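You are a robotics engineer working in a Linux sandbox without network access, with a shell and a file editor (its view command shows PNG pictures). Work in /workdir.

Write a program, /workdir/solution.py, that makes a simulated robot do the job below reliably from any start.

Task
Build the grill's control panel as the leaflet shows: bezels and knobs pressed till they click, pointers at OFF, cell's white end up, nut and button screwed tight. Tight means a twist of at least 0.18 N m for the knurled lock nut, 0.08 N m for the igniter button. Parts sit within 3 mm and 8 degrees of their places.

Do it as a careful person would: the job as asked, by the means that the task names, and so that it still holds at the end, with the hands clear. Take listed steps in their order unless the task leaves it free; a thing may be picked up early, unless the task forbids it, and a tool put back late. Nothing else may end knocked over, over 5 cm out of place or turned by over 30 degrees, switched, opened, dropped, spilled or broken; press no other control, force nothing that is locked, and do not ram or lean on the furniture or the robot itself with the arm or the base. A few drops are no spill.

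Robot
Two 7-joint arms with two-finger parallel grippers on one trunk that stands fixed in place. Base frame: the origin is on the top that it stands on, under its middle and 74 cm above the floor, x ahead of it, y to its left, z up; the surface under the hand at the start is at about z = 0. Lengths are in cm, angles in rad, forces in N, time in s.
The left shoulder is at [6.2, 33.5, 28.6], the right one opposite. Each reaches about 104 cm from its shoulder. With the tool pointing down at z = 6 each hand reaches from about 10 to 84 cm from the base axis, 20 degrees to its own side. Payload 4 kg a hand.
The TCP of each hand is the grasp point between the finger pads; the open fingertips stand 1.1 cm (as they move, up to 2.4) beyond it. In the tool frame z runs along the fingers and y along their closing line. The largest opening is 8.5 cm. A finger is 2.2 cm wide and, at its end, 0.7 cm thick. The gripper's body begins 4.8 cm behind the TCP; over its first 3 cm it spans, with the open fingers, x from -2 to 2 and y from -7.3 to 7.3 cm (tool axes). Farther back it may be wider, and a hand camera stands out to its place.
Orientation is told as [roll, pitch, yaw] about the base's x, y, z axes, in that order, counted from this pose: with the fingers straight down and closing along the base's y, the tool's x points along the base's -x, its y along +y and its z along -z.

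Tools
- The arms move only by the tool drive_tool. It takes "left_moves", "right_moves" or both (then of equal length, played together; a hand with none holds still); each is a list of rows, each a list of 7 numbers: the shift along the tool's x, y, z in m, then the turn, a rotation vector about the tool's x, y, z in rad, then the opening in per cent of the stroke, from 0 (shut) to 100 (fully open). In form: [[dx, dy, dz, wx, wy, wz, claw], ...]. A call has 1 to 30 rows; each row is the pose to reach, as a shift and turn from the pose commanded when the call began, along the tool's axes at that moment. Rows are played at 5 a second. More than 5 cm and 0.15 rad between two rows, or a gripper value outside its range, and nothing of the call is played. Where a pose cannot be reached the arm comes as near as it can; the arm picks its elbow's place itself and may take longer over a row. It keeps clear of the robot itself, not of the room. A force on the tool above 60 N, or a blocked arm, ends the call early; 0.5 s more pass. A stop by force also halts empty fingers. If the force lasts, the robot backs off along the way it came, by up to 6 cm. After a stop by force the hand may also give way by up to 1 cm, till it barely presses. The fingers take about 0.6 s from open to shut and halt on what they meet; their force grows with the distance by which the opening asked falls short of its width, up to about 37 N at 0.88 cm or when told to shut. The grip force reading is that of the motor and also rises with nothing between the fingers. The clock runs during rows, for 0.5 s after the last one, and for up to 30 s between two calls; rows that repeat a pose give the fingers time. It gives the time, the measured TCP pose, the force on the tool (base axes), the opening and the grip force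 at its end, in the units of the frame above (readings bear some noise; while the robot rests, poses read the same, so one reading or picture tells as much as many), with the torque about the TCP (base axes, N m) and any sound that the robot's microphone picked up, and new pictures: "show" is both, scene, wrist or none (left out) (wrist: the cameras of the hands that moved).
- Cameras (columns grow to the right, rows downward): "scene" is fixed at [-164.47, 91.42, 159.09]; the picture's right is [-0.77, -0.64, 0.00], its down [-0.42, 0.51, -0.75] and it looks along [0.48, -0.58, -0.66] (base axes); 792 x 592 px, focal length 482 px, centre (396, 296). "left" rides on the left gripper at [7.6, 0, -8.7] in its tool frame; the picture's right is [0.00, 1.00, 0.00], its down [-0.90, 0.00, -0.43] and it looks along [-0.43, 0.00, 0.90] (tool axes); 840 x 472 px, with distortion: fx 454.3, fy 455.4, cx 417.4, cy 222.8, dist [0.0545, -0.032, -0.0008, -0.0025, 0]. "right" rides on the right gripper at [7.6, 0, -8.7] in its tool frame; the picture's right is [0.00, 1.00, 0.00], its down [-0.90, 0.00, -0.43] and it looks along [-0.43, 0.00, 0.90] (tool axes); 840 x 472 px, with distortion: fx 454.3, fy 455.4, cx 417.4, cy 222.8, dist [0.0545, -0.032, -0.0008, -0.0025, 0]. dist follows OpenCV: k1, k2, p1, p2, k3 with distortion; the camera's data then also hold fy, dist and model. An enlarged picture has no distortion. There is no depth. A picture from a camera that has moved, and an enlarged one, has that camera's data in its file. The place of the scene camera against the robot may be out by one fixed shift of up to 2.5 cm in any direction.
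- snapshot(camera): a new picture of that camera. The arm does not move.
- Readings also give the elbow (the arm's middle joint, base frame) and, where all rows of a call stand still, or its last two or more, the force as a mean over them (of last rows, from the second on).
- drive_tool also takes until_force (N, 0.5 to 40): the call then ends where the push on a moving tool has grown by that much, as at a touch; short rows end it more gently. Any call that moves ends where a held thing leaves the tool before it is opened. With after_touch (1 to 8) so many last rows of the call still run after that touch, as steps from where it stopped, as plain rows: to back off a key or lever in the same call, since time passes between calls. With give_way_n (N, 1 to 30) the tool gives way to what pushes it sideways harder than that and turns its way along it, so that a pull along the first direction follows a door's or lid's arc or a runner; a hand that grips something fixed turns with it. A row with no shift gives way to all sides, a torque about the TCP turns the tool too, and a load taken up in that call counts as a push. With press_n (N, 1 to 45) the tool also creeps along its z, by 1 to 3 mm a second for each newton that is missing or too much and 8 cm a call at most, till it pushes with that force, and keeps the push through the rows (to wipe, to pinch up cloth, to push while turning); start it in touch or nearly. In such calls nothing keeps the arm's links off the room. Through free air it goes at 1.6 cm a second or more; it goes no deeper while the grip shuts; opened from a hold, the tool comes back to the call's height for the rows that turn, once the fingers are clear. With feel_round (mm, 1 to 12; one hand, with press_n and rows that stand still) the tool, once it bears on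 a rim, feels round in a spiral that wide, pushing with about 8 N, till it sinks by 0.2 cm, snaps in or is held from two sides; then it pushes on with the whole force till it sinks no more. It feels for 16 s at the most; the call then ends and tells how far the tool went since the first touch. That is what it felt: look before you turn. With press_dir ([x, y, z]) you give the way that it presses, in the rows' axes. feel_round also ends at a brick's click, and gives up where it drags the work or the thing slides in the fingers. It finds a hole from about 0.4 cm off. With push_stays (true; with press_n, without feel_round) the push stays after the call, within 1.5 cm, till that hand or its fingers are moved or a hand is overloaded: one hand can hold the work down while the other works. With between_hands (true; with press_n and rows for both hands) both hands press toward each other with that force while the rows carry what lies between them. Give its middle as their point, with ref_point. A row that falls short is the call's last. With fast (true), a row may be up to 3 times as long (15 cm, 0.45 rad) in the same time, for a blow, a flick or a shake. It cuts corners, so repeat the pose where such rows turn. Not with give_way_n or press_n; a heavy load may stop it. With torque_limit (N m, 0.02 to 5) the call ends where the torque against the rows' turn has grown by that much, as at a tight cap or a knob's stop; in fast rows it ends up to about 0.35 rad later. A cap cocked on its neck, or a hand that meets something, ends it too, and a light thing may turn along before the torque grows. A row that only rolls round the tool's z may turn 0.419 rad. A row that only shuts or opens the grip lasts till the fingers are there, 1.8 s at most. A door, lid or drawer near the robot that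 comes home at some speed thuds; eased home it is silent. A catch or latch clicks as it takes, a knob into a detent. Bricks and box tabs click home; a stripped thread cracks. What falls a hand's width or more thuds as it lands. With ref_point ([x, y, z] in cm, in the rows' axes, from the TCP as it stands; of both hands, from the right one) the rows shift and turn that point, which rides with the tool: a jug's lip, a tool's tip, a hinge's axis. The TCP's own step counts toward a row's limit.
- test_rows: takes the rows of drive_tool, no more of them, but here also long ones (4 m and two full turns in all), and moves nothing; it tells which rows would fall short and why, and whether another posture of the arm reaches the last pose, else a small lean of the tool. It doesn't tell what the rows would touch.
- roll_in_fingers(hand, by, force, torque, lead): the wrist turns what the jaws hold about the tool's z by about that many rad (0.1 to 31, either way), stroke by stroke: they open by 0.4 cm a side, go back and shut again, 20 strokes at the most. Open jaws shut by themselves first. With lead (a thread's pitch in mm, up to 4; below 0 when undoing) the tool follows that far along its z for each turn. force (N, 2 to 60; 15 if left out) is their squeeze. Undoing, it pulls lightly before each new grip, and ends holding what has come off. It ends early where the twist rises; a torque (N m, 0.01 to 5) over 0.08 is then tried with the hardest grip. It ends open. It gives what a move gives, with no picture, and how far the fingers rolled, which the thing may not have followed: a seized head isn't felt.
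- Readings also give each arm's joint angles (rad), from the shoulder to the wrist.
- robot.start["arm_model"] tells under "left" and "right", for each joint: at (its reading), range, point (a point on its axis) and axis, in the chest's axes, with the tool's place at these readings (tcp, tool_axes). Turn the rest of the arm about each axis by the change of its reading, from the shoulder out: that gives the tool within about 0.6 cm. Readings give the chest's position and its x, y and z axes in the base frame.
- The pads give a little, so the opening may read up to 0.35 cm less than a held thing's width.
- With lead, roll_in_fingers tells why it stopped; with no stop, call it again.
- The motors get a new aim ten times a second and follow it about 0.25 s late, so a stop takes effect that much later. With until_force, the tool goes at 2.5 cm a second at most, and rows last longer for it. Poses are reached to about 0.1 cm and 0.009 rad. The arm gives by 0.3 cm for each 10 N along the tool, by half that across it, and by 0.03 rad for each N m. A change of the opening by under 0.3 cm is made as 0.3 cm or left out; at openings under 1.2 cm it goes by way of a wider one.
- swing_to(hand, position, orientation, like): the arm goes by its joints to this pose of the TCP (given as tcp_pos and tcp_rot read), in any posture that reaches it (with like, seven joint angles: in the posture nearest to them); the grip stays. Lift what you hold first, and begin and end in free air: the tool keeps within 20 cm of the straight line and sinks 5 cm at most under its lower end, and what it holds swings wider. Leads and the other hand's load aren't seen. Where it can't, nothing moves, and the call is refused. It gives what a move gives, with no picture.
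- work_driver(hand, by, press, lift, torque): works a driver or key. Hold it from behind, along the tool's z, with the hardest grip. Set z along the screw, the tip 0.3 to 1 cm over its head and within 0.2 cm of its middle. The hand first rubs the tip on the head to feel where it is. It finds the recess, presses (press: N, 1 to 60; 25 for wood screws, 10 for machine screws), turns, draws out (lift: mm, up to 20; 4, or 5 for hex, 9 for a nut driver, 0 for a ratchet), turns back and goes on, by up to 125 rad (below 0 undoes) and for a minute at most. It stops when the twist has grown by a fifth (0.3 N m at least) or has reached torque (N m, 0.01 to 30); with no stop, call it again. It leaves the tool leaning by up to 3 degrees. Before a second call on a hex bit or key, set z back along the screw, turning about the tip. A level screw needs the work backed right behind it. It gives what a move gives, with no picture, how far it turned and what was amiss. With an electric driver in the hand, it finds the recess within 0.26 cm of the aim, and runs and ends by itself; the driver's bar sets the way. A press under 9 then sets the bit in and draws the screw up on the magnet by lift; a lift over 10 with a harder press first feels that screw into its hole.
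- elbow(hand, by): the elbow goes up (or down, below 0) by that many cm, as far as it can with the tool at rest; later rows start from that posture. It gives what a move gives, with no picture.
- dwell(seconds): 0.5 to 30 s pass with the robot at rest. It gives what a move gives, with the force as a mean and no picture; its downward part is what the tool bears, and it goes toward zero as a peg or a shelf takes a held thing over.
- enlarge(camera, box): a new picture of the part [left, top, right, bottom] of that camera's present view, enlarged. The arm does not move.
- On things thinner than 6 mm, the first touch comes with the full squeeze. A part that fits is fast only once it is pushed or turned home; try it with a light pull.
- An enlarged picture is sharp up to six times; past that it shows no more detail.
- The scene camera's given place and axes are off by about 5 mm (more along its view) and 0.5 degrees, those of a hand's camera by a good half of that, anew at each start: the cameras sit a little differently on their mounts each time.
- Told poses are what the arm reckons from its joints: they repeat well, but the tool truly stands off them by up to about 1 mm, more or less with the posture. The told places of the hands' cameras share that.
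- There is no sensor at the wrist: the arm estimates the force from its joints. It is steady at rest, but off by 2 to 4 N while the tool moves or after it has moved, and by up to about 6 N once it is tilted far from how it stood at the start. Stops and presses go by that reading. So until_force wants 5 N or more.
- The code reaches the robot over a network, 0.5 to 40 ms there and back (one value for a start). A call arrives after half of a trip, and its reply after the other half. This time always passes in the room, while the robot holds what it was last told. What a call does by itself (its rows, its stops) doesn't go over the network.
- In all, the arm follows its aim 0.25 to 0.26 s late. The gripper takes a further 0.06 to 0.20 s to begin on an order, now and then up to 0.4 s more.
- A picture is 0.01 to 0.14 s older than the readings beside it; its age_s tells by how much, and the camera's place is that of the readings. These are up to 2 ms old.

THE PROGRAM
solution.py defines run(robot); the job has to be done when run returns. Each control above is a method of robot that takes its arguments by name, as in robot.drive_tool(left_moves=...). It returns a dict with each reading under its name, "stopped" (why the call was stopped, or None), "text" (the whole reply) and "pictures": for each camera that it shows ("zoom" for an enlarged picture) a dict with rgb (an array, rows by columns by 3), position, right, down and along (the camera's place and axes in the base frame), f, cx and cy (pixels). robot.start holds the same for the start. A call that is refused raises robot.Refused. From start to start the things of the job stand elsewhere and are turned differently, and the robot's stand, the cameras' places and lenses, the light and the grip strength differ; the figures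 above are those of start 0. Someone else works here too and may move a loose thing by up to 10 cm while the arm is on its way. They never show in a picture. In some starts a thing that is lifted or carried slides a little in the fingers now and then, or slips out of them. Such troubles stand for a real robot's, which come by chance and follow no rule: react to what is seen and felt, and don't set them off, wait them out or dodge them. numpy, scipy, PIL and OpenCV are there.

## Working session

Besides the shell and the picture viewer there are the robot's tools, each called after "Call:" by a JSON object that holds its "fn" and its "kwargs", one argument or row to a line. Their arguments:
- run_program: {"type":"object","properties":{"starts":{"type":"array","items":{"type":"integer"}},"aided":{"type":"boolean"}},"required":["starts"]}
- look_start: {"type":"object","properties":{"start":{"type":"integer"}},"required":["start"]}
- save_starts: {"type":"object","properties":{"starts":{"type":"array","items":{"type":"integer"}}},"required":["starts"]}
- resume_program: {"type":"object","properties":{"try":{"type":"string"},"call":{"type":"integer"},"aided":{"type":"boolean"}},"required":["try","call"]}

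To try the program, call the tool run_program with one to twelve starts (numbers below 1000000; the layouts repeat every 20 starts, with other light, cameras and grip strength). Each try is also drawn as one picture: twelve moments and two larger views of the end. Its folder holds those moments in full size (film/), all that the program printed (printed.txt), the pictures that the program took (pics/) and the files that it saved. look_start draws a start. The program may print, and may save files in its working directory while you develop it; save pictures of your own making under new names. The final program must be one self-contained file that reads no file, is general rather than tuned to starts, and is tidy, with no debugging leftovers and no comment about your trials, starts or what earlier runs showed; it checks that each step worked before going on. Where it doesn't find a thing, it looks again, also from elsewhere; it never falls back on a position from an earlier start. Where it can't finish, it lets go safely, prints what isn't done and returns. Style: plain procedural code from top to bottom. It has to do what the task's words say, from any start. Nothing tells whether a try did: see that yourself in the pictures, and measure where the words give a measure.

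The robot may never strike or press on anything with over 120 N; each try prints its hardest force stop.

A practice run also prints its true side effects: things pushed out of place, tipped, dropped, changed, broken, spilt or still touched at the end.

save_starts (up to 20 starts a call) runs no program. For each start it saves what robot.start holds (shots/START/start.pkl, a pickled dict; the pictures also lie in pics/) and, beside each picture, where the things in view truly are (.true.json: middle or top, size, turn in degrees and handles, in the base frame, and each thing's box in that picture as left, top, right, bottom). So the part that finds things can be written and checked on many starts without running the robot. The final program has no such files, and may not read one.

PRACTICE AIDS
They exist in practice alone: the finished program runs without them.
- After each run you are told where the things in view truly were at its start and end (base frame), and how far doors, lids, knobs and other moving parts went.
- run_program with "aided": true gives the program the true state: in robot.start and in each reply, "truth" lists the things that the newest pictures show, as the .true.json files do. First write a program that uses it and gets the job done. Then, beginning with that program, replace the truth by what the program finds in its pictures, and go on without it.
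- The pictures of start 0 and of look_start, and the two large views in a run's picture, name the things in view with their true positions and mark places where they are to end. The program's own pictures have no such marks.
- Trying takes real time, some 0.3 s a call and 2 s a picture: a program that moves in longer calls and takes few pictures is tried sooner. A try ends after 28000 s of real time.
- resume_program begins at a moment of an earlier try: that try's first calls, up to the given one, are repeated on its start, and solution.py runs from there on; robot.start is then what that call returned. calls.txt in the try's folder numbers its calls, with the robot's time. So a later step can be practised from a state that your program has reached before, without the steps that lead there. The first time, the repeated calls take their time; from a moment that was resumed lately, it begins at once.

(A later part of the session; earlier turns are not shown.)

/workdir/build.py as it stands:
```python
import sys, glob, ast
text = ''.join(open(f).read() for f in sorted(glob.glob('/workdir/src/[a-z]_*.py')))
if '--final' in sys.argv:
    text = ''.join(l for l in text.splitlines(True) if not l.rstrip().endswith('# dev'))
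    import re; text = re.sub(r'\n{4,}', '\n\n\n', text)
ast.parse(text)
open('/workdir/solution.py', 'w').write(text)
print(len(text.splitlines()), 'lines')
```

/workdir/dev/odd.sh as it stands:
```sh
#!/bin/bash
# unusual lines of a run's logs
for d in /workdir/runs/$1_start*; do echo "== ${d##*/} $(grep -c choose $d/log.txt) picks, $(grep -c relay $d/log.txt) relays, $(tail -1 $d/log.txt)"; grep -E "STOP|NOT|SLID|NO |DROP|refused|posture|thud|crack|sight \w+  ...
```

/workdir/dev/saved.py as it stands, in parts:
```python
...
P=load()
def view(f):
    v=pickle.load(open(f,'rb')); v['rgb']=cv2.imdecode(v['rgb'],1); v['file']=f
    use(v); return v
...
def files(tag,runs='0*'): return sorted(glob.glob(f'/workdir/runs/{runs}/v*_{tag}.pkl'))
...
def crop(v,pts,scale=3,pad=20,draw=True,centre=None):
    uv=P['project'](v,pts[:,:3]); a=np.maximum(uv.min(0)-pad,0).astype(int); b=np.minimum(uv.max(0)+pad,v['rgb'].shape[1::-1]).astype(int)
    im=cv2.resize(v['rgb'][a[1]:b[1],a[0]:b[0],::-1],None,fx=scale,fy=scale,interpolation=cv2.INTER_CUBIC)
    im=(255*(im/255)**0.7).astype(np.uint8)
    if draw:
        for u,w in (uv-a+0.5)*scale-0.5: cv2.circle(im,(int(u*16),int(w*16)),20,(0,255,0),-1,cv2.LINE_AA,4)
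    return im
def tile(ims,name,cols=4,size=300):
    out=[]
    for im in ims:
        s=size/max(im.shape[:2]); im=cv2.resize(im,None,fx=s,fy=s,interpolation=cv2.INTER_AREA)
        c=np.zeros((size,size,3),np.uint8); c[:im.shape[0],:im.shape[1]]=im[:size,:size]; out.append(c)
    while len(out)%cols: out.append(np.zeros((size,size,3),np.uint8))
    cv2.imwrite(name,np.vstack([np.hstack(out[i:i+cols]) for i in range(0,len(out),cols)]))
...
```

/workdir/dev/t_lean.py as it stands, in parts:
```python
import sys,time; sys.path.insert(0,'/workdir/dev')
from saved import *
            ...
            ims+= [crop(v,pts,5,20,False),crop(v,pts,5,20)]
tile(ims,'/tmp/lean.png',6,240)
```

```bash
sleep 570; cat /tmp/again_new.txt
```

```text
025_start61 v009 valve cand 1.39 truth [] 152s
024_start10 v009 valve cand 1.55 truth [([23.0, 49.2, 3.2], 0)] -> 0.47 [23.1, 49.2, 3.2] tilt 0 113s
024_start10 v032 nut cand 0.07 truth [([27.7, 14.0, 8.5], 44)] -> 0.66 [27.6, 14.0, 8.4] tilt 41 60s
024_start10 v052 button cand 0.56 truth [([41.7, 24.8, 1.4], 90)] -> 0.51 [41.7, 24.8, 1.3] tilt 88 27s
024_start11 v006 valve cand 0.15 truth [([38.5, 20.3, 1.1], 111)] -> 0.38 [38.5, 20.3, 1.1] tilt 111 207s
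024_start3 v012 valve cand 0.32 truth [([7.3, 7.6, 2.6], 90)] -> 0.59 [7.2, 7.5, 2.3] tilt 91 68s
```

```bash
sleep 560; cat /tmp/again_new.txt | tail -n +9
```

```text
024_start4 v003 valve cand 0.79 truth [([20.9, 19.4, 1.1], 90)] -> 0.42 [20.9, 19.4, 0.9] tilt 94 143s
024_start4 v015 valve cand 0.51 truth [([20.9, 19.4, 1.1], 90)] -> 0.42 [20.9, 19.3, 1.0] tilt 93 99s
024_start4 v049 nut cand 0.49 truth [([30.3, 3.3, 6.8], 0)] -> 0.86 [30.3, 3.3, 6.8] tilt 0 36s
024_start4 v099 knob cand 0.6 truth [] -> 0.63 [55.0, -13.1, 3.4] tilt 91 263s
024_start6 v009 valve cand [] truth [] -> 0.42 [40.2, -0.3, 2.5] tilt 94 189s
```

```bash
sleep 540; cat /tmp/again_new.txt | tail -n +7; pgrep -f t_again | wc -l
```

```text
024_start3 v029 module cand 0.15 truth [([44.7, 16.6, 5.2], 0)] -> 0.51 [57.8, 12.5, 4.3] tilt 177 378s
024_start3 v081 knob cand 1.66 truth [([12.7, -52.7, 1.6], 0)] -> 0.54 [12.6, -52.6, 1.5] tilt 6 105s
024_start4 v003 valve cand 0.79 truth [([20.9, 19.4, 1.1], 90)] -> 0.42 [20.9, 19.4, 0.9] tilt 94 143s
024_start4 v015 valve cand 0.51 truth [([20.9, 19.4, 1.1], 90)] -> 0.42 [20.9, 19.3, 1.0] tilt 93 99s
024_start4 v049 nut cand 0.49 truth [([30.3, 3.3, 6.8], 0)] -> 0.86 [30.3, 3.3, 6.8] tilt 0 36s
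024_start4 v099 knob cand 0.6 truth [] -> 0.63 [55.0, -13.1, 3.4] tilt 91 263s
024_start6 v009 valve cand [] truth [] -> 0.42 [40.2, -0.3, 2.5] tilt 94 189s
024_start6 v031 module cand 0.16 truth [([22.7, -5.7, 2.7], 120)] -> 0.86 [22.7, -5.6, 2.8] tilt 121 271s
024_start8 v014 valve cand 0.63 truth [([22.3, -17.3, 2.5], 41)] -> 0.40 [22.4, -17.2, 3.1] tilt 43 99s
024_start8 v056 module cand 0.07 truth [([10.5, -11.4, 2.0], 90)] -> 0.68 [10.6, -11.4, 2.0] tilt 93 71s
024_start8 v168 module cand 0.23 truth [([10.5, -11.4, 2.0], 90)] -> 0.62 [55.6, 15.0, 3.4] tilt 166 527s
3
```

```bash
cd /workdir; pkill -f t_again; cat /tmp/again_new.txt | tail -n +18; python3 build.py; cp solution.py bak/solution_026.py
```

```text
1620 lines
```

Call:
{"fn": "run_program", "kwargs": {
  "starts": [60,67,68,69,70,71,72]
}}

```text
start 60: the program ran to its end; ended at 632 s after 361 calls; force stops 0; side effects: none; picture: runs/026_start60/film.png
truly, at the start (base frame, cm): control panel middle [44.8, 14.2, 1.7], turned -91.0 degrees; gas valve middle [34.7, 51.9, 3.2], turned 19.0 degrees; gas valve middle [50.4, 48.1, 3.2], turned -5.0 degrees; gas valve middle [18.3, 10.2, 3.2], turned -55.0 degrees; igniter module middle [45.6, 60.6, 3.7], turned -57.0 degrees; igniter cell middle [32.1, 46.3, 2.5], turned -71.0 degrees; knob bezel middle [12.5, -13.5, 0.7], turned 109.0 degrees; knob bezel middle [33.2, -17.0, 0.7], turned -22.0 degrees; control knob middle [23.3, -31.9, 1.6], turned -48.0 degrees; knob bezel middle [47.4, -16.0, 0.7], turned 174.0 degrees; control knob middle [37.1, -25.6, 1.6], turned 62.0 degrees; knob bezel middle [65.5, -10.8, 0.7], turned 107.0 degrees; control knob middle [54.6, -24.3, 1.6], turned 93.0 degrees; knurled lock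 nut middle [61.3, 47.4, 0.5], turned 168.0 degrees; igniter button middle [58.4, 53.8, 1.3], turned 147.0 degrees; leaflet middle [62.1, 17.6, 13.3], turned -89.0 degrees
truly, at the end (base frame, cm): control panel middle [30.1, 14.0, 7.0], turned -90.0 degrees; gas valve middle [31.2, 5.5, 5.2], turned -90.0 degrees; gas valve middle [31.2, 32.4, 5.2], turned -91.0 degrees; gas valve middle [31.2, 22.5, 5.2], turned -90.0 degrees; gas valve middle [31.2, -4.5, 5.2], turned -90.0 degrees; igniter module middle [27.1, 15.2, 4.5], turned 94.0 degrees; knob bezel middle [12.5, -13.5, 0.7], turned 109.0 degrees; control knob middle [13.0, -26.5, 1.6], turned -4.0 degrees; knob bezel middle [33.2, -17.0, 0.7], turned -22.0 degrees; control knob middle [23.3, -31.9, 1.6], turned -48.0 degrees; control knob middle [37.1, -25.6, 1.6], turned 62.0 degrees; knob bezel middle [65.5, -10.8, 0.7], turned 107.0 degrees; control knob middle [54.6, -24.3, 1.6], turned 93.0 degrees; knurled lock nut middle [28.8, 12.4, 7.4], turned -39.0 degrees; kebab skewer middle [25.1, 76.1, 9.1], turned -90.0 degrees; rub tin middle [7.5, -55.5, 0.8], turned -6.0 degrees
Stopped: a nut is in its seat but not fast
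Not done: nut, cell, button, bezel, bezel, bezel, bezel, knob, knob, knob, knob

start 67: the program ran to its end; ended at 1388 s after 767 calls; force stops 0; side effects: none; picture: runs/026_start67/film.png
truly, at the start (base frame, cm): control panel middle [45.3, -6.4, 1.7], turned -91.0 degrees; gas valve middle [43.4, 28.4, 3.2], turned -147.0 degrees; gas valve middle [68.8, 26.8, 3.2], turned -111.0 degrees; gas valve middle [20.0, 29.9, 3.2], turned -170.0 degrees; igniter module middle [63.1, 18.8, 3.7], turned 147.0 degrees; igniter cell middle [38.4, 29.4, 2.5], turned 57.0 degrees; knob bezel middle [21.6, -43.1, 0.7], turned 58.0 degrees; control knob middle [23.7, -52.8, 1.6], turned 155.0 degrees; knob bezel middle [34.2, -37.1, 0.7], turned -103.0 degrees; control knob middle [34.9, -47.4, 1.6], turned -121.0 degrees; knob bezel middle [42.6, -35.6, 0.7], turned 102.0 degrees; control knob middle [42.6, -44.5, 1.6], turned 22.0 degrees; knob bezel middle [59.5, -34.6, 0.7], turned 97.0 degrees; control knob middle [59.1, -42.7, 1.6], turned -156.0 degrees; knurled lock nut middle [47.3, 40.4, 0.5], turned -117.0 degrees; igniter button middle [63.2, 32.4, 1.3], turned -113.0 degrees
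truly, at the end (base frame, cm): control panel middle [30.0, -6.0, 6.5], turned -90.0 degrees; gas valve middle [31.2, 12.5, 5.2], turned -90.0 degrees; gas valve middle [31.2, 2.6, 5.2], turned -90.0 degrees; gas valve middle [31.2, -14.5, 5.2], turned -90.0 degrees; knob bezel middle [30.0, -24.5, 6.6], turned 118.0 degrees; control knob middle [30.0, 12.5, 8.4], turned -89.0 degrees; control knob middle [30.0, -14.5, 8.4], turned -90.0 degrees; control knob middle [30.0, -24.5, 8.4], turned -90.0 degrees; knob bezel middle [30.0, -14.5, 6.6], turned 172.0 degrees; knurled lock nut middle [27.1, -6.0, 6.8], turned 174.0 degrees; igniter button middle [27.1, -6.0, 8.9], turned -168.0 degrees; rub tin middle [7.5, -75.5, 0.8], turned -6.0 degrees; smoking chips carton middle [21.5, -76.0, 0.8], turned 5.0 degrees

start 68: the program ran to its end; ended at 1440 s after 808 calls; force stops 0; side effects: none; picture: runs/026_start68/film.png
truly, at the start (base frame, cm): control panel middle [45.8, -1.2, 1.7], turned -90.0 degrees; gas valve middle [21.8, 34.2, 3.2], turned 12.0 degrees; gas valve middle [17.8, -0.4, 3.2], turned -1.0 degrees; gas valve middle [32.8, 38.3, 3.2], turned 111.0 degrees; gas valve middle [10.7, 11.5, 3.2], turned 58.0 degrees; igniter module middle [39.4, 30.7, 3.7], turned -7.0 degrees; igniter cell middle [55.4, 35.8, 2.5], turned 82.0 degrees; control knob middle [26.5, -43.2, 1.6], turned -11.0 degrees; knob bezel middle [28.0, -33.5, 0.7], turned -61.0 degrees; control knob middle [35.7, -47.7, 1.6], turned -147.0 degrees; knob bezel middle [42.6, -31.3, 0.7], turned -60.0 degrees; control knob middle [47.5, -40.2, 1.6], turned 165.0 degrees; knob bezel middle [57.1, -34.5, 0.7], turned 158.0 degrees; control knob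 middle [56.2, -43.0, 1.6], turned -112.0 degrees; knurled lock nut middle [64.2, 25.2, 0.5], turned 127.0 degrees; igniter button middle [45.6, 28.5, 1.3], turned -55.0 degrees
truly, at the end (base frame, cm): control panel middle [30.1, -1.0, 6.5], turned -90.0 degrees; gas valve middle [31.2, 17.5, 5.2], turned -90.0 degrees; gas valve middle [31.2, 7.6, 5.2], turned -89.0 degrees; gas valve middle [31.2, -9.4, 5.2], turned -90.0 degrees; knob bezel middle [30.1, -9.5, 6.6], turned -41.0 degrees; control knob middle [30.0, -19.4, 8.4], turned -90.0 degrees; knob bezel middle [30.1, -19.5, 6.6], turned 2.0 degrees; control knob middle [30.0, 17.5, 8.4], turned -91.0 degrees; control knob middle [30.0, -9.4, 8.4], turned -89.0 degrees; knurled lock nut middle [27.1, -1.0, 6.8], turned 67.0 degrees; igniter button middle [27.1, -1.0, 8.9], turned -100.0 degrees; kebab skewer middle [25.1, 61.1, 9.1], turned -90.0 degrees; kebab skewer middle [25.1, 56.4, 9.1], turned -90.0 degrees; kebab skewer middle [25.1, 52.1, 9.1], turned -90.0 degrees; kebab skewer middle [30.1, 60.9, 9.1], turned -90.0 degrees; kebab skewer middle [30.1, 56.6, 9.1], turned -90.0 degrees

start 69: the program ran to its end; ended at 1304 s after 766 calls; force stops 0; side effects: none; picture: runs/026_start69/film.png
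truly, at the start (base frame, cm): control panel middle [45.8, -18.1, 1.7], turned -90.0 degrees; gas valve middle [21.1, -9.3, 3.2], turned 134.0 degrees; gas valve middle [42.6, 27.1, 3.2], turned -54.0 degrees; gas valve middle [4.2, 8.3, 3.2], turned -162.0 degrees; gas valve middle [31.6, 25.6, 3.2], turned -125.0 degrees; igniter module middle [8.6, -0.2, 3.7], turned 103.0 degrees; igniter cell middle [51.1, 23.2, 2.5], turned -2.0 degrees; knob bezel middle [22.5, -47.7, 0.7], turned 123.0 degrees; control knob middle [5.9, -45.0, 1.6], turned 94.0 degrees; knob bezel middle [32.2, -46.9, 0.7], turned -98.0 degrees; knob bezel middle [40.9, -50.4, 0.7], turned -78.0 degrees; control knob middle [33.2, -60.3, 1.6], turned 156.0 degrees; knob bezel middle [50.2, -50.3, 0.7], turned 62.0 degrees; control knob middle [42.5, -59.6, 1.6], turned 162.0 degrees; knurled lock nut middle [57.9, 11.6, 0.5], turned 167.0 degrees; igniter button middle [64.3, 18.4, 1.3], turned 108.0 degrees
truly, at the end (base frame, cm): control panel middle [30.0, -16.0, 6.5], turned -90.0 degrees; gas valve middle [31.2, -7.5, 5.2], turned -90.0 degrees; gas valve middle [31.2, -24.5, 5.2], turned -90.0 degrees; gas valve middle [31.2, 2.5, 5.2], turned -90.0 degrees; knob bezel middle [30.0, -34.5, 6.6], turned -137.0 degrees; control knob middle [30.0, -34.5, 8.4], turned -90.0 degrees; knob bezel middle [30.0, -24.5, 6.6], turned -53.0 degrees; control knob middle [30.0, 2.5, 8.4], turned -90.0 degrees; knob bezel middle [30.1, 2.5, 6.6], turned 27.0 degrees; control knob middle [30.0, -7.5, 8.4], turned -89.0 degrees; knob bezel middle [30.0, -7.5, 6.6], turned 151.0 degrees; control knob middle [30.0, -24.5, 8.4], turned -89.0 degrees; knurled lock nut middle [27.1, -16.0, 6.8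], turned 113.0 degrees; igniter button middle [27.1, -16.0, 8.9], turned 49.0 degrees; kebab skewer middle [25.1, 46.1, 9.1], turned -90.0 degrees; kebab skewer middle [30.1, 45.9, 9.1], turned -90.0 degrees

start 70: the program ran to its end; ended at 1205 s after 670 calls; force stops 0; side effects: none; picture: runs/026_start70/film.png
truly, at the start (base frame, cm): control panel middle [44.6, 12.0, 1.7], turned -93.0 degrees; gas valve middle [35.5, 57.3, 3.2], turned 75.0 degrees; gas valve middle [17.7, 44.1, 3.2], turned 116.0 degrees; gas valve middle [7.0, 22.9, 3.2], turned 35.0 degrees; gas valve middle [23.5, 53.2, 3.2], turned 68.0 degrees; igniter module middle [43.4, 61.7, 3.7], turned 175.0 degrees; igniter cell middle [55.0, 52.0, 2.5], turned 140.0 degrees; knob bezel middle [12.6, -4.9, 0.7], turned -119.0 degrees; control knob middle [11.4, -17.5, 1.6], turned 110.0 degrees; knob bezel middle [33.8, -19.4, 0.7], turned -89.0 degrees; control knob middle [21.7, -30.2, 1.6], turned -94.0 degrees; knob bezel middle [42.6, -19.9, 0.7], turned -90.0 degrees; control knob middle [34.6, -34.4, 1.6], turned 149.0 degrees; knob bezel middle [60.0, -16.6, 0.7], turned -89.0 degrees; control knob middle [52.1, -34.2, 1.6], turned -60.0 degrees; knurled lock nut middle [45.0, 42.1, 0.5], turned 89.0 degrees
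truly, at the end (base frame, cm): control panel middle [30.0, 14.0, 6.5], turned -90.0 degrees; knob bezel middle [30.0, 22.5, 6.6], turned -45.0 degrees; control knob middle [30.0, 32.6, 8.4], turned -91.0 degrees; knob bezel middle [30.0, 32.5, 6.6], turned 16.0 degrees; control knob middle [30.0, -4.5, 8.4], turned -89.0 degrees; knob bezel middle [30.0, 5.5, 6.6], turned -30.0 degrees; control knob middle [30.0, 22.5, 8.4], turned -90.0 degrees; knob bezel middle [30.0, -4.5, 6.6], turned -45.0 degrees; control knob middle [30.0, 5.5, 8.4], turned -90.0 degrees; knurled lock nut middle [27.1, 14.0, 6.8], turned -21.0 degrees; igniter button middle [27.1, 14.0, 8.9], turned 168.0 degrees; kebab skewer middle [25.1, 67.1, 9.1], turned -90.0 degrees; kebab skewer middle [25.1, 71.4, 9.1], turned -90.0 degrees; kebab skewer middle [30.1, 67.1, 9.1], turned -90.0 degrees; kebab skewer middle [25.1, 76.1, 9.1], turned -90.0 degrees; kebab skewer middle [30.1, 71.6, 9.1], turned -90.0 degrees

start 71: the program ran to its end; ended at 1344 s after 727 calls; force stops 0; side effects: none; picture: runs/026_start71/film.png
truly, at the start (base frame, cm): control panel middle [45.2, 9.0, 1.7], turned -90.0 degrees; gas valve middle [44.1, 39.3, 3.2], turned -135.0 degrees; gas valve middle [36.1, 40.7, 3.2], turned -170.0 degrees; gas valve middle [58.2, 40.1, 3.2], turned -43.0 degrees; gas valve middle [28.2, 45.8, 3.2], turned -114.0 degrees; igniter module middle [19.2, 20.1, 3.7], turned -117.0 degrees; igniter cell middle [36.3, 62.8, 2.5], turned 61.0 degrees; knob bezel middle [18.1, -15.9, 0.7], turned -92.0 degrees; control knob middle [18.4, -36.8, 1.6], turned -176.0 degrees; knob bezel middle [24.0, -24.5, 0.7], turned -107.0 degrees; control knob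 middle [32.1, -35.6, 1.6], turned -118.0 degrees; knob bezel middle [42.5, -26.2, 0.7], turned -63.0 degrees; control knob middle [44.2, -35.1, 1.6], turned 127.0 degrees; knob bezel middle [52.2, -24.1, 0.7], turned 41.0 degrees; control knob middle [63.6, -20.8, 1.6], turned 170.0 degrees; knurled lock nut middle [54.6, 32.9, 0.5], turned -79.0 degrees
truly, at the end (base frame, cm): control panel middle [30.0, 9.0, 6.5], turned -90.0 degrees; gas valve middle [31.2, 0.5, 5.2], turned -89.0 degrees; gas valve middle [31.2, -9.5, 5.2], turned -90.0 degrees; igniter module middle [27.1, 9.0, 4.9], turned 88.0 degrees; knob bezel middle [30.0, 27.5, 6.6], turned -54.0 degrees; control knob middle [30.0, -9.5, 8.4], turned -89.0 degrees; knob bezel middle [30.0, -9.5, 6.6], turned -93.0 degrees; control knob middle [30.0, 17.5, 8.4], turned -87.0 degrees; control knob middle [30.0, 27.5, 8.4], turned -90.0 degrees; knob bezel middle [30.0, 0.5, 6.6], turned 115.0 degrees; control knob middle [30.0, 0.5, 8.4], turned -89.0 degrees; knurled lock nut middle [27.1, 9.0, 6.8], turned -141.0 degrees; igniter button middle [27.1, 9.0, 8.9], turned -70.0 degrees; kebab skewer middle [25.1, 62.1, 9.1], turned -90.0 degrees; kebab skewer middle [25.1, 66.4, 9.1], turned -90.0 degrees; kebab skewer middle [25.1, 71.1, 9.1], turned -90.0 degrees

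start 72: the program ran to its end; ended at 1642 s after 892 calls; force stops 0; side effects: none; picture: runs/026_start72/film.png
truly, at the start (base frame, cm): control panel middle [40.0, 1.5, 1.7], turned -91.0 degrees; gas valve middle [10.9, 4.5, 3.2], turned 92.0 degrees; gas valve middle [16.0, 42.1, 3.2], turned 74.0 degrees; gas valve middle [22.8, 42.7, 3.2], turned 154.0 degrees; igniter module middle [10.7, 13.7, 3.7], turned 132.0 degrees; igniter cell middle [30.8, 42.5, 2.5], turned 112.0 degrees; knob bezel middle [5.4, -18.4, 0.7], turned -147.0 degrees; knob bezel middle [25.5, -29.7, 0.7], turned -112.0 degrees; knob bezel middle [36.7, -29.3, 0.7], turned -62.0 degrees; control knob middle [33.0, -41.0, 1.6], turned 170.0 degrees; knob bezel middle [56.9, -27.9, 0.7], turned 100.0 degrees; control knob middle [42.3, -44.5, 1.6], turned 47.0 degrees; knurled lock nut middle [56.2, 35.7, 0.5], turned 36.0 degrees; igniter button middle [57.0, 44.4, 1.3], turned -174.0 degrees; leaflet middle [59.3, 1.3, 13.3], turned -90.0 degrees; kebab skewer middle [25.1, 57.1, 9.1], turned -90.0 degrees
truly, at the end (base frame, cm): control panel middle [25.0, 4.0, 6.5], turned -90.0 degrees; gas valve middle [26.2, 22.6, 5.2], turned -90.0 degrees; gas valve middle [26.2, -14.5, 5.2], turned -90.0 degrees; gas valve middle [26.2, -4.5, 5.2], turned -90.0 degrees; knob bezel middle [25.0, -4.5, 6.6], turned -134.0 degrees; control knob middle [25.0, -4.5, 8.4], turned -90.0 degrees; knob bezel middle [25.0, -14.5, 6.6], turned -50.0 degrees; control knob middle [25.0, -14.5, 8.4], turned -89.0 degrees; knob bezel middle [25.0, 22.5, 6.6], turned -1.0 degrees; knob bezel middle [25.0, 12.5, 6.6], turned -155.0 degrees; knurled lock nut middle [22.1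, 4.0, 6.8], turned -37.0 degrees; igniter button middle [22.1, 4.0, 8.9], turned 111.0 degrees; kebab skewer middle [20.1, 61.4, 9.1], turned -90.0 degrees; kebab skewer middle [20.1, 66.1, 9.1], turned -90.0 degrees; kebab skewer middle [20.1, 57.1, 9.1], turned -90.0 degrees; kebab skewer middle [25.1, 61.6, 9.1], turned -90.0 degrees
```

```bash
cd /workdir; grep -v "^\[[0-9]*\] found [bkcnmp]" runs/026_start60/log.txt | cut -c1-210 | sed -n '9,120p'; bash dev/odd.sh 026 | grep -v start60 | cut -c1-200 | tail -60
```

```text
[191] choose valve (2.9, 18.5) left at [50.277, 46.87, 0.0, 1.502] yaw 4.644 pitch 0 w 2.2 cost 7.144  end [29.982, 32.412, 6.027, 3.141, 0.0]
[195]   sight valve [50.281, 46.884, 0.0, 1.49] [0.988, 0.62] 
[204]   grip 2.2 45.7 [-0.071, 0.016, 0.003, -0.001, 0.005] [-0.3, 0.1, -1.4]
[209]   held [0.008, 0.029, -0.006] -0.0 -0.0 [0.722, 0.746]
[217]   lowered [-0.025, 0.019, 0.016, 0.002, 0.002] [0.5, 0.2, 0.6]
[219]   seated valve 0.633 [0.018, -0.007, 0.0, 0.002] 
[227] choose valve (2.9, 8.5) left at [17.263, 9.498, 0.0, 0.644] yaw 3.786 pitch 0 w 2.2 cost 0.153  end [29.974, 22.412, 6.027, 3.141, 0.0]
[231]   sight valve [17.273, 9.434, -0.0, 0.606] [0.989, 0.582] 
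[240]   grip 2.2 46.1 [-0.093, -0.004, -0.007, -0.003, 0.004] [0.6, -0.7, -0.2]
[244]   held [0.002, 0.068, -0.004] -0.0 -0.001 [0.751, 0.765]
[252]   lowered [-0.014, 0.03, 0.014, 0.001, -0.005] [2.2, 0.1, -0.3]
[254]   seated valve 0.659 [-0.016, 0.063, 0.0, -0.001] 
[260] choose valve (2.9, -8.5) left at [35.031, 50.705, 0.0, 1.855] yaw 4.997 pitch 0 w 2.2 cost 0.615  end [29.961, 5.412, 6.027, 3.141, 0.0]
[264]   sight valve [35.102, 50.797, 0.0, 1.897] [0.989, 0.619] 
[273]   grip 2.2 46.5 [-0.002, -0.027, 0.023, -0.003, 0.002] [0.8, -0.7, -0.9]
[279]   held [0.001, 0.035, -0.006] -0.0 -0.001 [0.769, 0.768]
[287]   lowered [0.033, -0.027, 0.016, -0.003, 0.007] [1.3, -0.9, -0.4]
[289]   seated valve 0.646 [0.048, -0.027, 0.0, -0.004] 
[304] choose valve (2.9, -18.5) right at [18.092, 23.814, 0.0, 5.24] yaw 8.382 pitch 0 w 2.2 cost 9.479  end [29.935, -4.525, 6.027, 3.139, 0.0]
[309]   sight valve [18.174, 23.741, 0.0, -1.075] [0.99, 0.584] 
[318]   grip 2.2 46.2 [-0.014, -0.031, 0.003, -0.001, 0.005] [1.4, 0.4, 2.2]
[325]   held [0.1, -0.046, -0.001] -0.0 0.0 [0.738, 0.738]
[332]   lowered [0.034, 0.04, 0.01, -0.003, 0.0] [1.1, 0.4, 0.6]
[334]   seated valve 0.579 [-0.018, 0.069, 0.0, -0.009] 
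[347] choose module (0, 0) left at [45.62, 60.553, 0.0, 3.638] yaw 5.209 pitch 0 w 2.8 cost 0.3  end [27.068, 13.914, 6.237, 1.57, 0.0]
[352]   sight module [45.676, 60.527, 0.0, -2.569] [0.981, 0.801] 
[360]   grip 2.81 46.0 [-0.036, -0.107, 0.013, -0.003, 0.0] [-0.2, -1.0, -1.5]
[366] heard: thud
[366]   STOP left stopped in row 18 (left hand): the held thing left the tool; the commanded pose is now the [38.05, 33.63, 16.09, 3.633, 0.0] [33.07, 26.16, 16.09, 2.913, 0.0]
[366]   DROPPED module [38.05, 33.63, 16.09, 3.633, 0.0]
[368]   truth []
[407]    fallen? module [38.1, 35.064, 0.0] 0.44 [39.441, 34.953, 1.228] tilt 0.928
[407]    fallen? module [37.896, 35.034, 1.4] 0.472 [39.401, 34.955, 1.475] tilt 0.863
[407]    fallen? module [37.35, 33.39, 0.0] 0.345 [33.776, 34.635, 4.568] tilt 1.977
[407]    fallen? module [37.05, 33.43, 1.4] 0.345 [33.776, 34.635, 4.568] tilt 1.977
[407]    fallen? module [38.81, 34.644, 0.0] 0.425 [39.711, 34.914, 3.527] tilt 1.846
[407]    fallen? module [40.36, 33.174, 1.4] 0.276 [42.042, 30.904, 2.588] tilt 1.669
[407]    fallen? module [51.9, 9.48, 3.0] 0.473 [51.761, 10.213, 8.865] tilt 2.56
[407]    fallen? module [36.585, 35.938, 0.0] 0.44 [39.44, 34.953, 1.221] tilt 0.928
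[407]    fallen? module [35.225, 34.845, 1.4] 0.409 [34.757, 35.23, 2.042] tilt 1.043
[407]    fallen? module [40.636, 36.11, 1.4] 0.351 [41.426, 34.83, 3.889] tilt 1.283
[407]    fallen? module [34.875, 35.255, 6.3] 0.223 [34.241, 34.559, 11.488] tilt 2.559
[407]    fallen? module [34.071, 34.763, 3.0] 0.245 [33.045, 33.748, 7.202] tilt 1.993
[407]    fallen? module [40.514, 29.814, 1.4] 0.244 [39.863, 26.117, 2.837] tilt 1.621
[407]    fallen? module [42.631, 34.089, 1.4] 0.286 [43.945, 33.689, 2.047] tilt 1.533
[407]    fallen? module [42.367, 31.301, 1.4] 0.243 [41.794, 28.889, 2.535] tilt 1.627
[407]    fallen? module [51.9, 7.03, 3.0] 0.319 [52.436, 5.122, 5.248] tilt 1.628
[407]    fallen? module [33.28, 34.59, 1.4] 0.218 [29.644, 33.866, 4.947] tilt 1.919
[407]    fallen? module [60.717, 42.435, 0.0] 0.317 [62.216, 43.656, 6.217] tilt 2.185
[407]    fallen? module [43.6, 36.43, 1.4] 0.276 [41.031, 36.172, 1.366] tilt 1.264
[407] choose module (0, 0) left at [38.1, 35.064, 0.0, 1.515] yaw 3.086 pitch 0 w 2.8 cost 0.061  end [27.068, 13.914, 6.237, 1.57, 0.0]
[441]   sight module [38.067, 34.672, 0.0, 1.691] [0.653, 0.35] 
[450]   grip 2.81 45.8 [0.033, 0.018, 0.003, 0.004, -0.007] [0.2, 0.8, -0.7]
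[456]   held [-0.453, -0.024, -0.188] -0.048 -0.0 [0.363, 0.496]
[456]   SLID
[460]   held [-0.145, 0.017, -0.004] -0.0 -0.0 [0.384, 0.438]
[467]   put down [-0.049, -0.048, 0.048, -0.002, 0.005]
[469] choose module (0, 0) left at [38.032, 34.668, 0.0, 1.698] yaw 3.269 pitch 0 w 2.8 cost 3.463  end [27.068, 13.914, 6.237, 1.57, 0.0]
[470]   sight module [37.493, 34.325, -0.0, 1.561] [0.752, 0.425] 
[479]   grip 2.81 45.8 [-0.013, 0.005, -0.007, 0.004, -0.002] [0.4, 0.2, -0.9]
[484]   held [-0.169, -0.006, -0.004] -0.0 0.0 [0.336, 0.424]
[492]   lowered [-0.021, 0.262, 0.075, 0.004, -0.01] [2.0, 3.1, -0.9]
[495]   seated module 0.454 [0.016, -0.106, -0.0, -0.02] 
[495] choose panel (0, 0) left at [41.77, 14.055, 0.0, -0.002] yaw 1.568 pitch 0 w 0.3 cost 2.465  end [35.318, 13.908, 9.05, 1.57, 0.0]
[499]   sight panel [41.979, 14.126, 0.0, -0.017] [1.0, 0.542] 
[518]   grip 0.29 41.4 [-0.018, 0.065, 0.05, -0.003, 0.005] [-0.1, -2.0, -1.9]
[522]   held [-0.138, 0.183, 0.324] 0.006 -0.003 [0.716, 0.881]
[531]   lowered [-0.011, 0.023, 0.356, -0.002, 0.001] [1.3, -0.7, -3.6]
[533]   pressed {} [0.019, 0.003, -0.114, -0.002, -0.001] [1.1, 2.2, 5.0] 
[536]   seated panel 0.601 [0.23, 0.087, -0.0, -0.001] 
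[545] choose nut (0, 0) left at [61.272, 47.273, 0.0, 0.0] yaw 4.712 pitch 0 w 3.35 cost 1.738  end [27.068, 13.914, 8.906, 3.664, 0.0]
[550]   sight nut [61.304, 47.297, 0.0, -0.0] [1.0, 0.76] 
[558]   grip 3.31 45.6 [-0.054, -0.027, 0.044, -0.0, 0.002] [0.4, -0.8, -1.3]
[564]   held [-0.038, 0.031, -0.002] 0.0 -0.0 [0.774, 0.718]
[570]   lowered [0.048, 0.054, 0.762, 0.0, -0.0] [0.6, -0.9, 0.5]
[615]   rolled 8.552 the grip shut on nothing [27.15, 13.44, 10.54, 1.401, 0.0]
[621]   rolled 0.0 the jaws are shut, and hold nothing [27.14, 13.42, 10.53, 1.401, 0.0]
[632] END 11 left
[366] heard: thud
[366]   STOP left stopped in row 18 (left hand): the held thing left the tool; the commanded pose is now the [38.05, 33.63, 16.09, 3.633, 0.0] [33.07,
[366]   DROPPED module [38.05, 33.63, 16.09, 3.633, 0.0]
[456]   SLID
[533]   pressed {} [0.019, 0.003, -0.114, -0.002, -0.001] [1.1, 2.2, 5.0] 
== 026_start67 21 picks, 3 relays, [1388] END 0 left
[316] heard: thud
[316]   STOP right stopped in row 5 (right hand): the held thing left the tool; the commanded pose is now the [24.95, 22.42, 15.07, 5.113, 0.005] [30.
[316]   DROPPED valve [24.95, 22.42, 15.07, 5.113, 0.005]
== 026_start68 23 picks, 5 relays, [1440] END 0 left
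[384]   pressed {} [0.04, -0.065, 1.405, -0.002, 0.002] [-2.0, 1.9, 7.6] 
[391]   pressed {'feel_round': 4} [-0.1, 0.195, 0.065, 0.0, 0.034] [-0.6, 1.7, 1.3] : it sank and bears again, or is held from two sides; the comm
[957]   NO GRIP [0.023, -0.006, -0.045, -0.0, -0.002] 
[1098]   sight bezel None [0.0, 0.071] False
[1221]   pressed {} [-0.011, 0.03, 1.585, 0.003, 0.002] [-4.1, -1.1, 11.0] 
[1238]   pressed {'feel_round': 4} [0.069, -0.0, 1.615, 0.015, 0.002] [-3.1, -3.0, 9.7] 
[1360]    posture right [26.69, -46.36, 12.42, 1.595, -0.297] [-0.255, 0.384, 0.723, 2.255, -0.513, 0.929, -0.192]
[1405]    posture right [30.04, -19.39, 15.77, 1.838, -0.005] [1.276, 0.194, 0.899, 2.279, -0.232, 0.749, -1.518]
== 026_start69 24 picks, 4 relays, [1304] END 0 left
[215]   SLID
[978]    posture right [21.48, -50.42, 11.29, 1.309, -0.304] [-0.548, 0.396, 0.726, 2.309, -0.553, 0.883, -0.133]
[991]    posture right [16.89, -65.19, 11.58, 0.791, -0.307] [-0.885, 0.593, 0.827, 2.009, -0.703, 1.1, -0.225]
[1218]    posture right [5.18, -49.4, 11.64, 1.393, -0.499] [-1.056, 0.527, 0.846, 2.281, -0.344, 1.042, 0.438]
[1229]    posture right [9.0, -64.62, 12.65, 1.567, -0.499] [-1.038, 0.724, 0.737, 1.766, -0.377, 1.349, 0.37]
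[1255]    posture right [9.01, -64.02, 12.39, -0.135, 0.002] [-0.909, 0.353, 0.719, 2.224, -0.368, 0.681, -1.388]
== 026_start70 19 picks, 2 relays, [1205] END 0 left
[300]    posture left [9.66, 64.31, 13.22, 5.752, -0.299] [-0.991, 0.548, 0.981, 2.087, -0.709, 1.122, -0.216]
[327]    posture left [9.93, 63.98, 12.93, 2.609, -0.005] [-0.887, 0.335, 0.702, 2.217, -0.332, 0.691, 2.351]
[460]   pressed {} [0.057, -0.024, 0.012, 0.005, -0.0] [3.7, 2.2, 6.8] 
== 026_start71 22 picks, 3 relays, [1344] END 0 left
[224]   pressed {} [-0.053, 0.05, 0.204, 0.003, -0.002] [-2.1, 2.5, 2.8] 
[356]   STOP right stopped in row 5 (right hand): the held thing left the tool; the commanded pose is now the [19.31, 19.99, 14.03, 4.236, 0.004] [19.
[356]   DROPPED module [19.31, 19.99, 14.03, 4.236, 0.004]
[483]    posture left [52.56, 40.55, 16.07, 3.923, 1.047] [1.215, 1.091, 1.316, 2.377, 0.311, -0.232, -1.564]
[546]   pressed {} [-0.033, -0.035, 1.376, -0.007, -0.004] [-1.3, 3.4, 8.8] 
[551]   pressed {'feel_round': 4} [-0.063, 0.145, -0.004, 0.003, -0.009] [-0.8, 1.6, 0.1] : it sank and bears again, or is held from two sides; the co
== 026_start72 25 picks, 7 relays, [1642] END 0 left
[458]   STOP right stopped in row 5 (right hand): the held thing left the tool; the commanded pose is now the [10.66, 13.65, 12.48, 5.438, 0.002] [10.
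[458]   DROPPED module [10.66, 13.65, 12.48, 5.438, 0.002]
[632]   pressed {} [-0.028, 0.008, 1.391, 0.002, 0.002] [-1.4, -2.9, 9.2] 
[636]   pressed {'feel_round': 4} [-0.088, -0.052, 0.021, -0.012, -0.0] [-2.0, -0.2, 1.5] ): it sank and bears again, or is held from two sides; the c
[1489]    posture right [23.23, -47.69, 12.24, 2.098, -0.295] [-0.164, 0.429, 0.848, 2.244, -0.408, 0.955, 0.265]
[1501]    posture right [35.34, -45.19, 12.66, 2.36, -0.302] [0.019, 0.559, 0.721, 1.953, -0.442, 1.112, 0.164]
```

View /workdir/runs/026_start60/film.png

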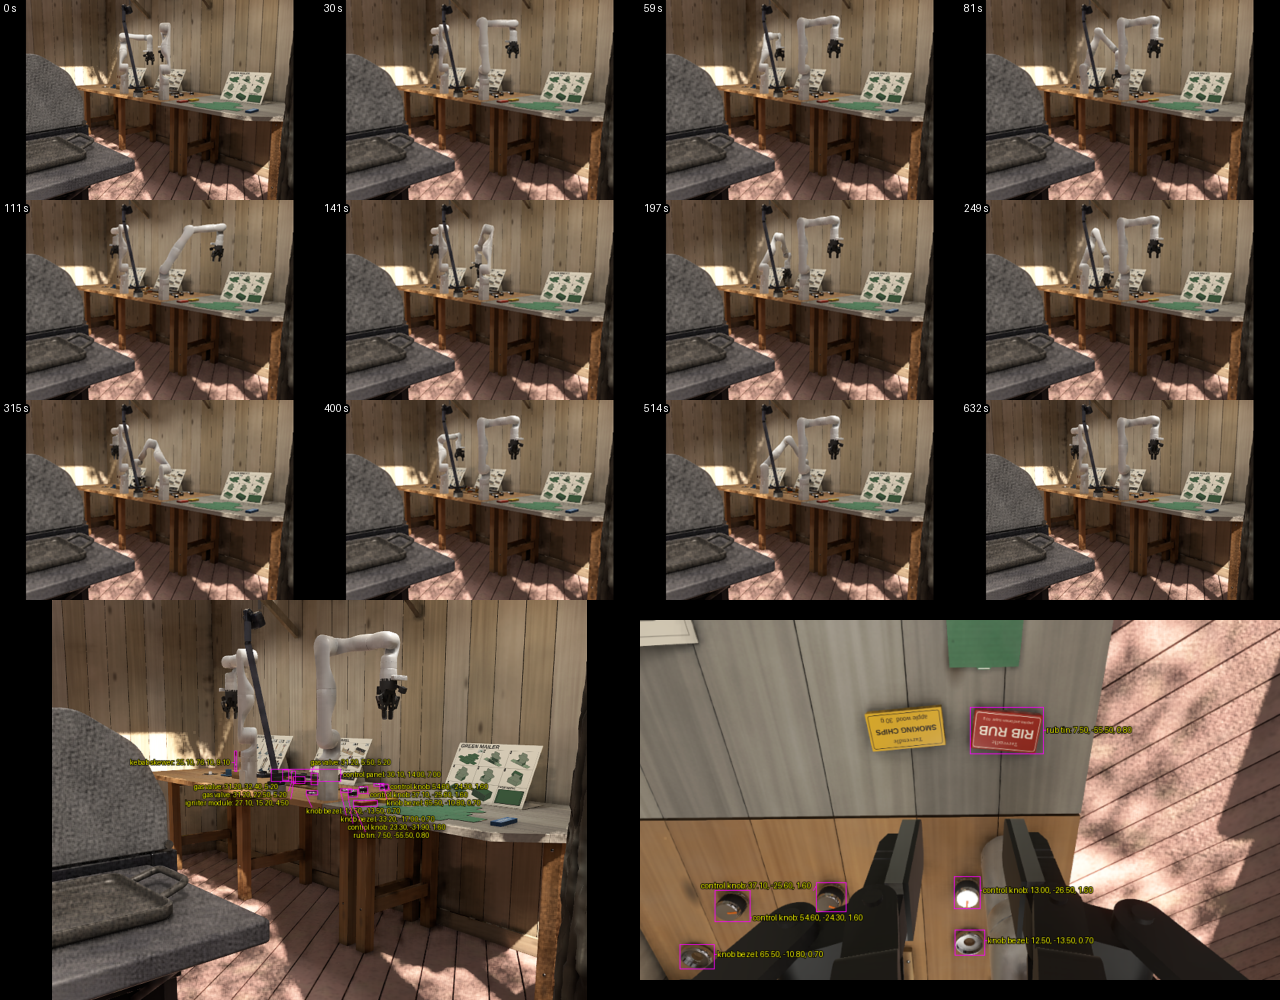

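```bash
cd /workdir; ls runs/026_start60 | grep module; cat > /tmp/a.py <<'EOF'
import sys; sys.path.insert(0,'/workdir/dev')
from saved import *
ims=[]
for f in sorted(glob.glob('runs/026_start60/v*_module.pkl'))[1:]+files('built_panel','026_start60'):
    v=view(f); n=os.path.basename(f)[1:8]
    c=[38,34.7] if 'built' not in f and 'held' not in f else (v['tool'][:2] if 'held' in f else [27,14])
    z=v['tool'][2]-4 if 'held' in f else 0
    pts=P['spread'](P['joined'](P['ring'](5,0),P['ring'](5,6)),[*c,z,0])
    if P['shown'](v,P['project'](v,np.array([*c,z+2.0]))) or 'held' in f:
        im=crop(v,pts,4,0,False); im=cv2.resize(im,None,fx=300/max(im.shape),fy=300/max(im.shape),interpolation=cv2.INTER_AREA); cv2.putText(im,f"{n} {np.round(v['position']).astype(int).tolist()}",(2,16),0,.5,(255,255,0),1); ims.append(im)
tile(ims,'/tmp/lean.png',5,300)
EOF
python3 /tmp/a.py
```

```text
v013_sight_module.pkl
v014_dropped_module.pkl
v015_again_module.pkl
v016_again_module.pkl
v017_again_module.pkl
v018_again_module.pkl
v019_again_module.pkl
v020_again_module.pkl
v021_again_module.pkl
v022_again_module.pkl
v023_again_module.pkl
v024_sight_module.pkl
v025_held_module.pkl
v026_held_module.pkl
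v027_sight_module.pkl
v028_held_module.pkl
v029_built_module.pkl
```

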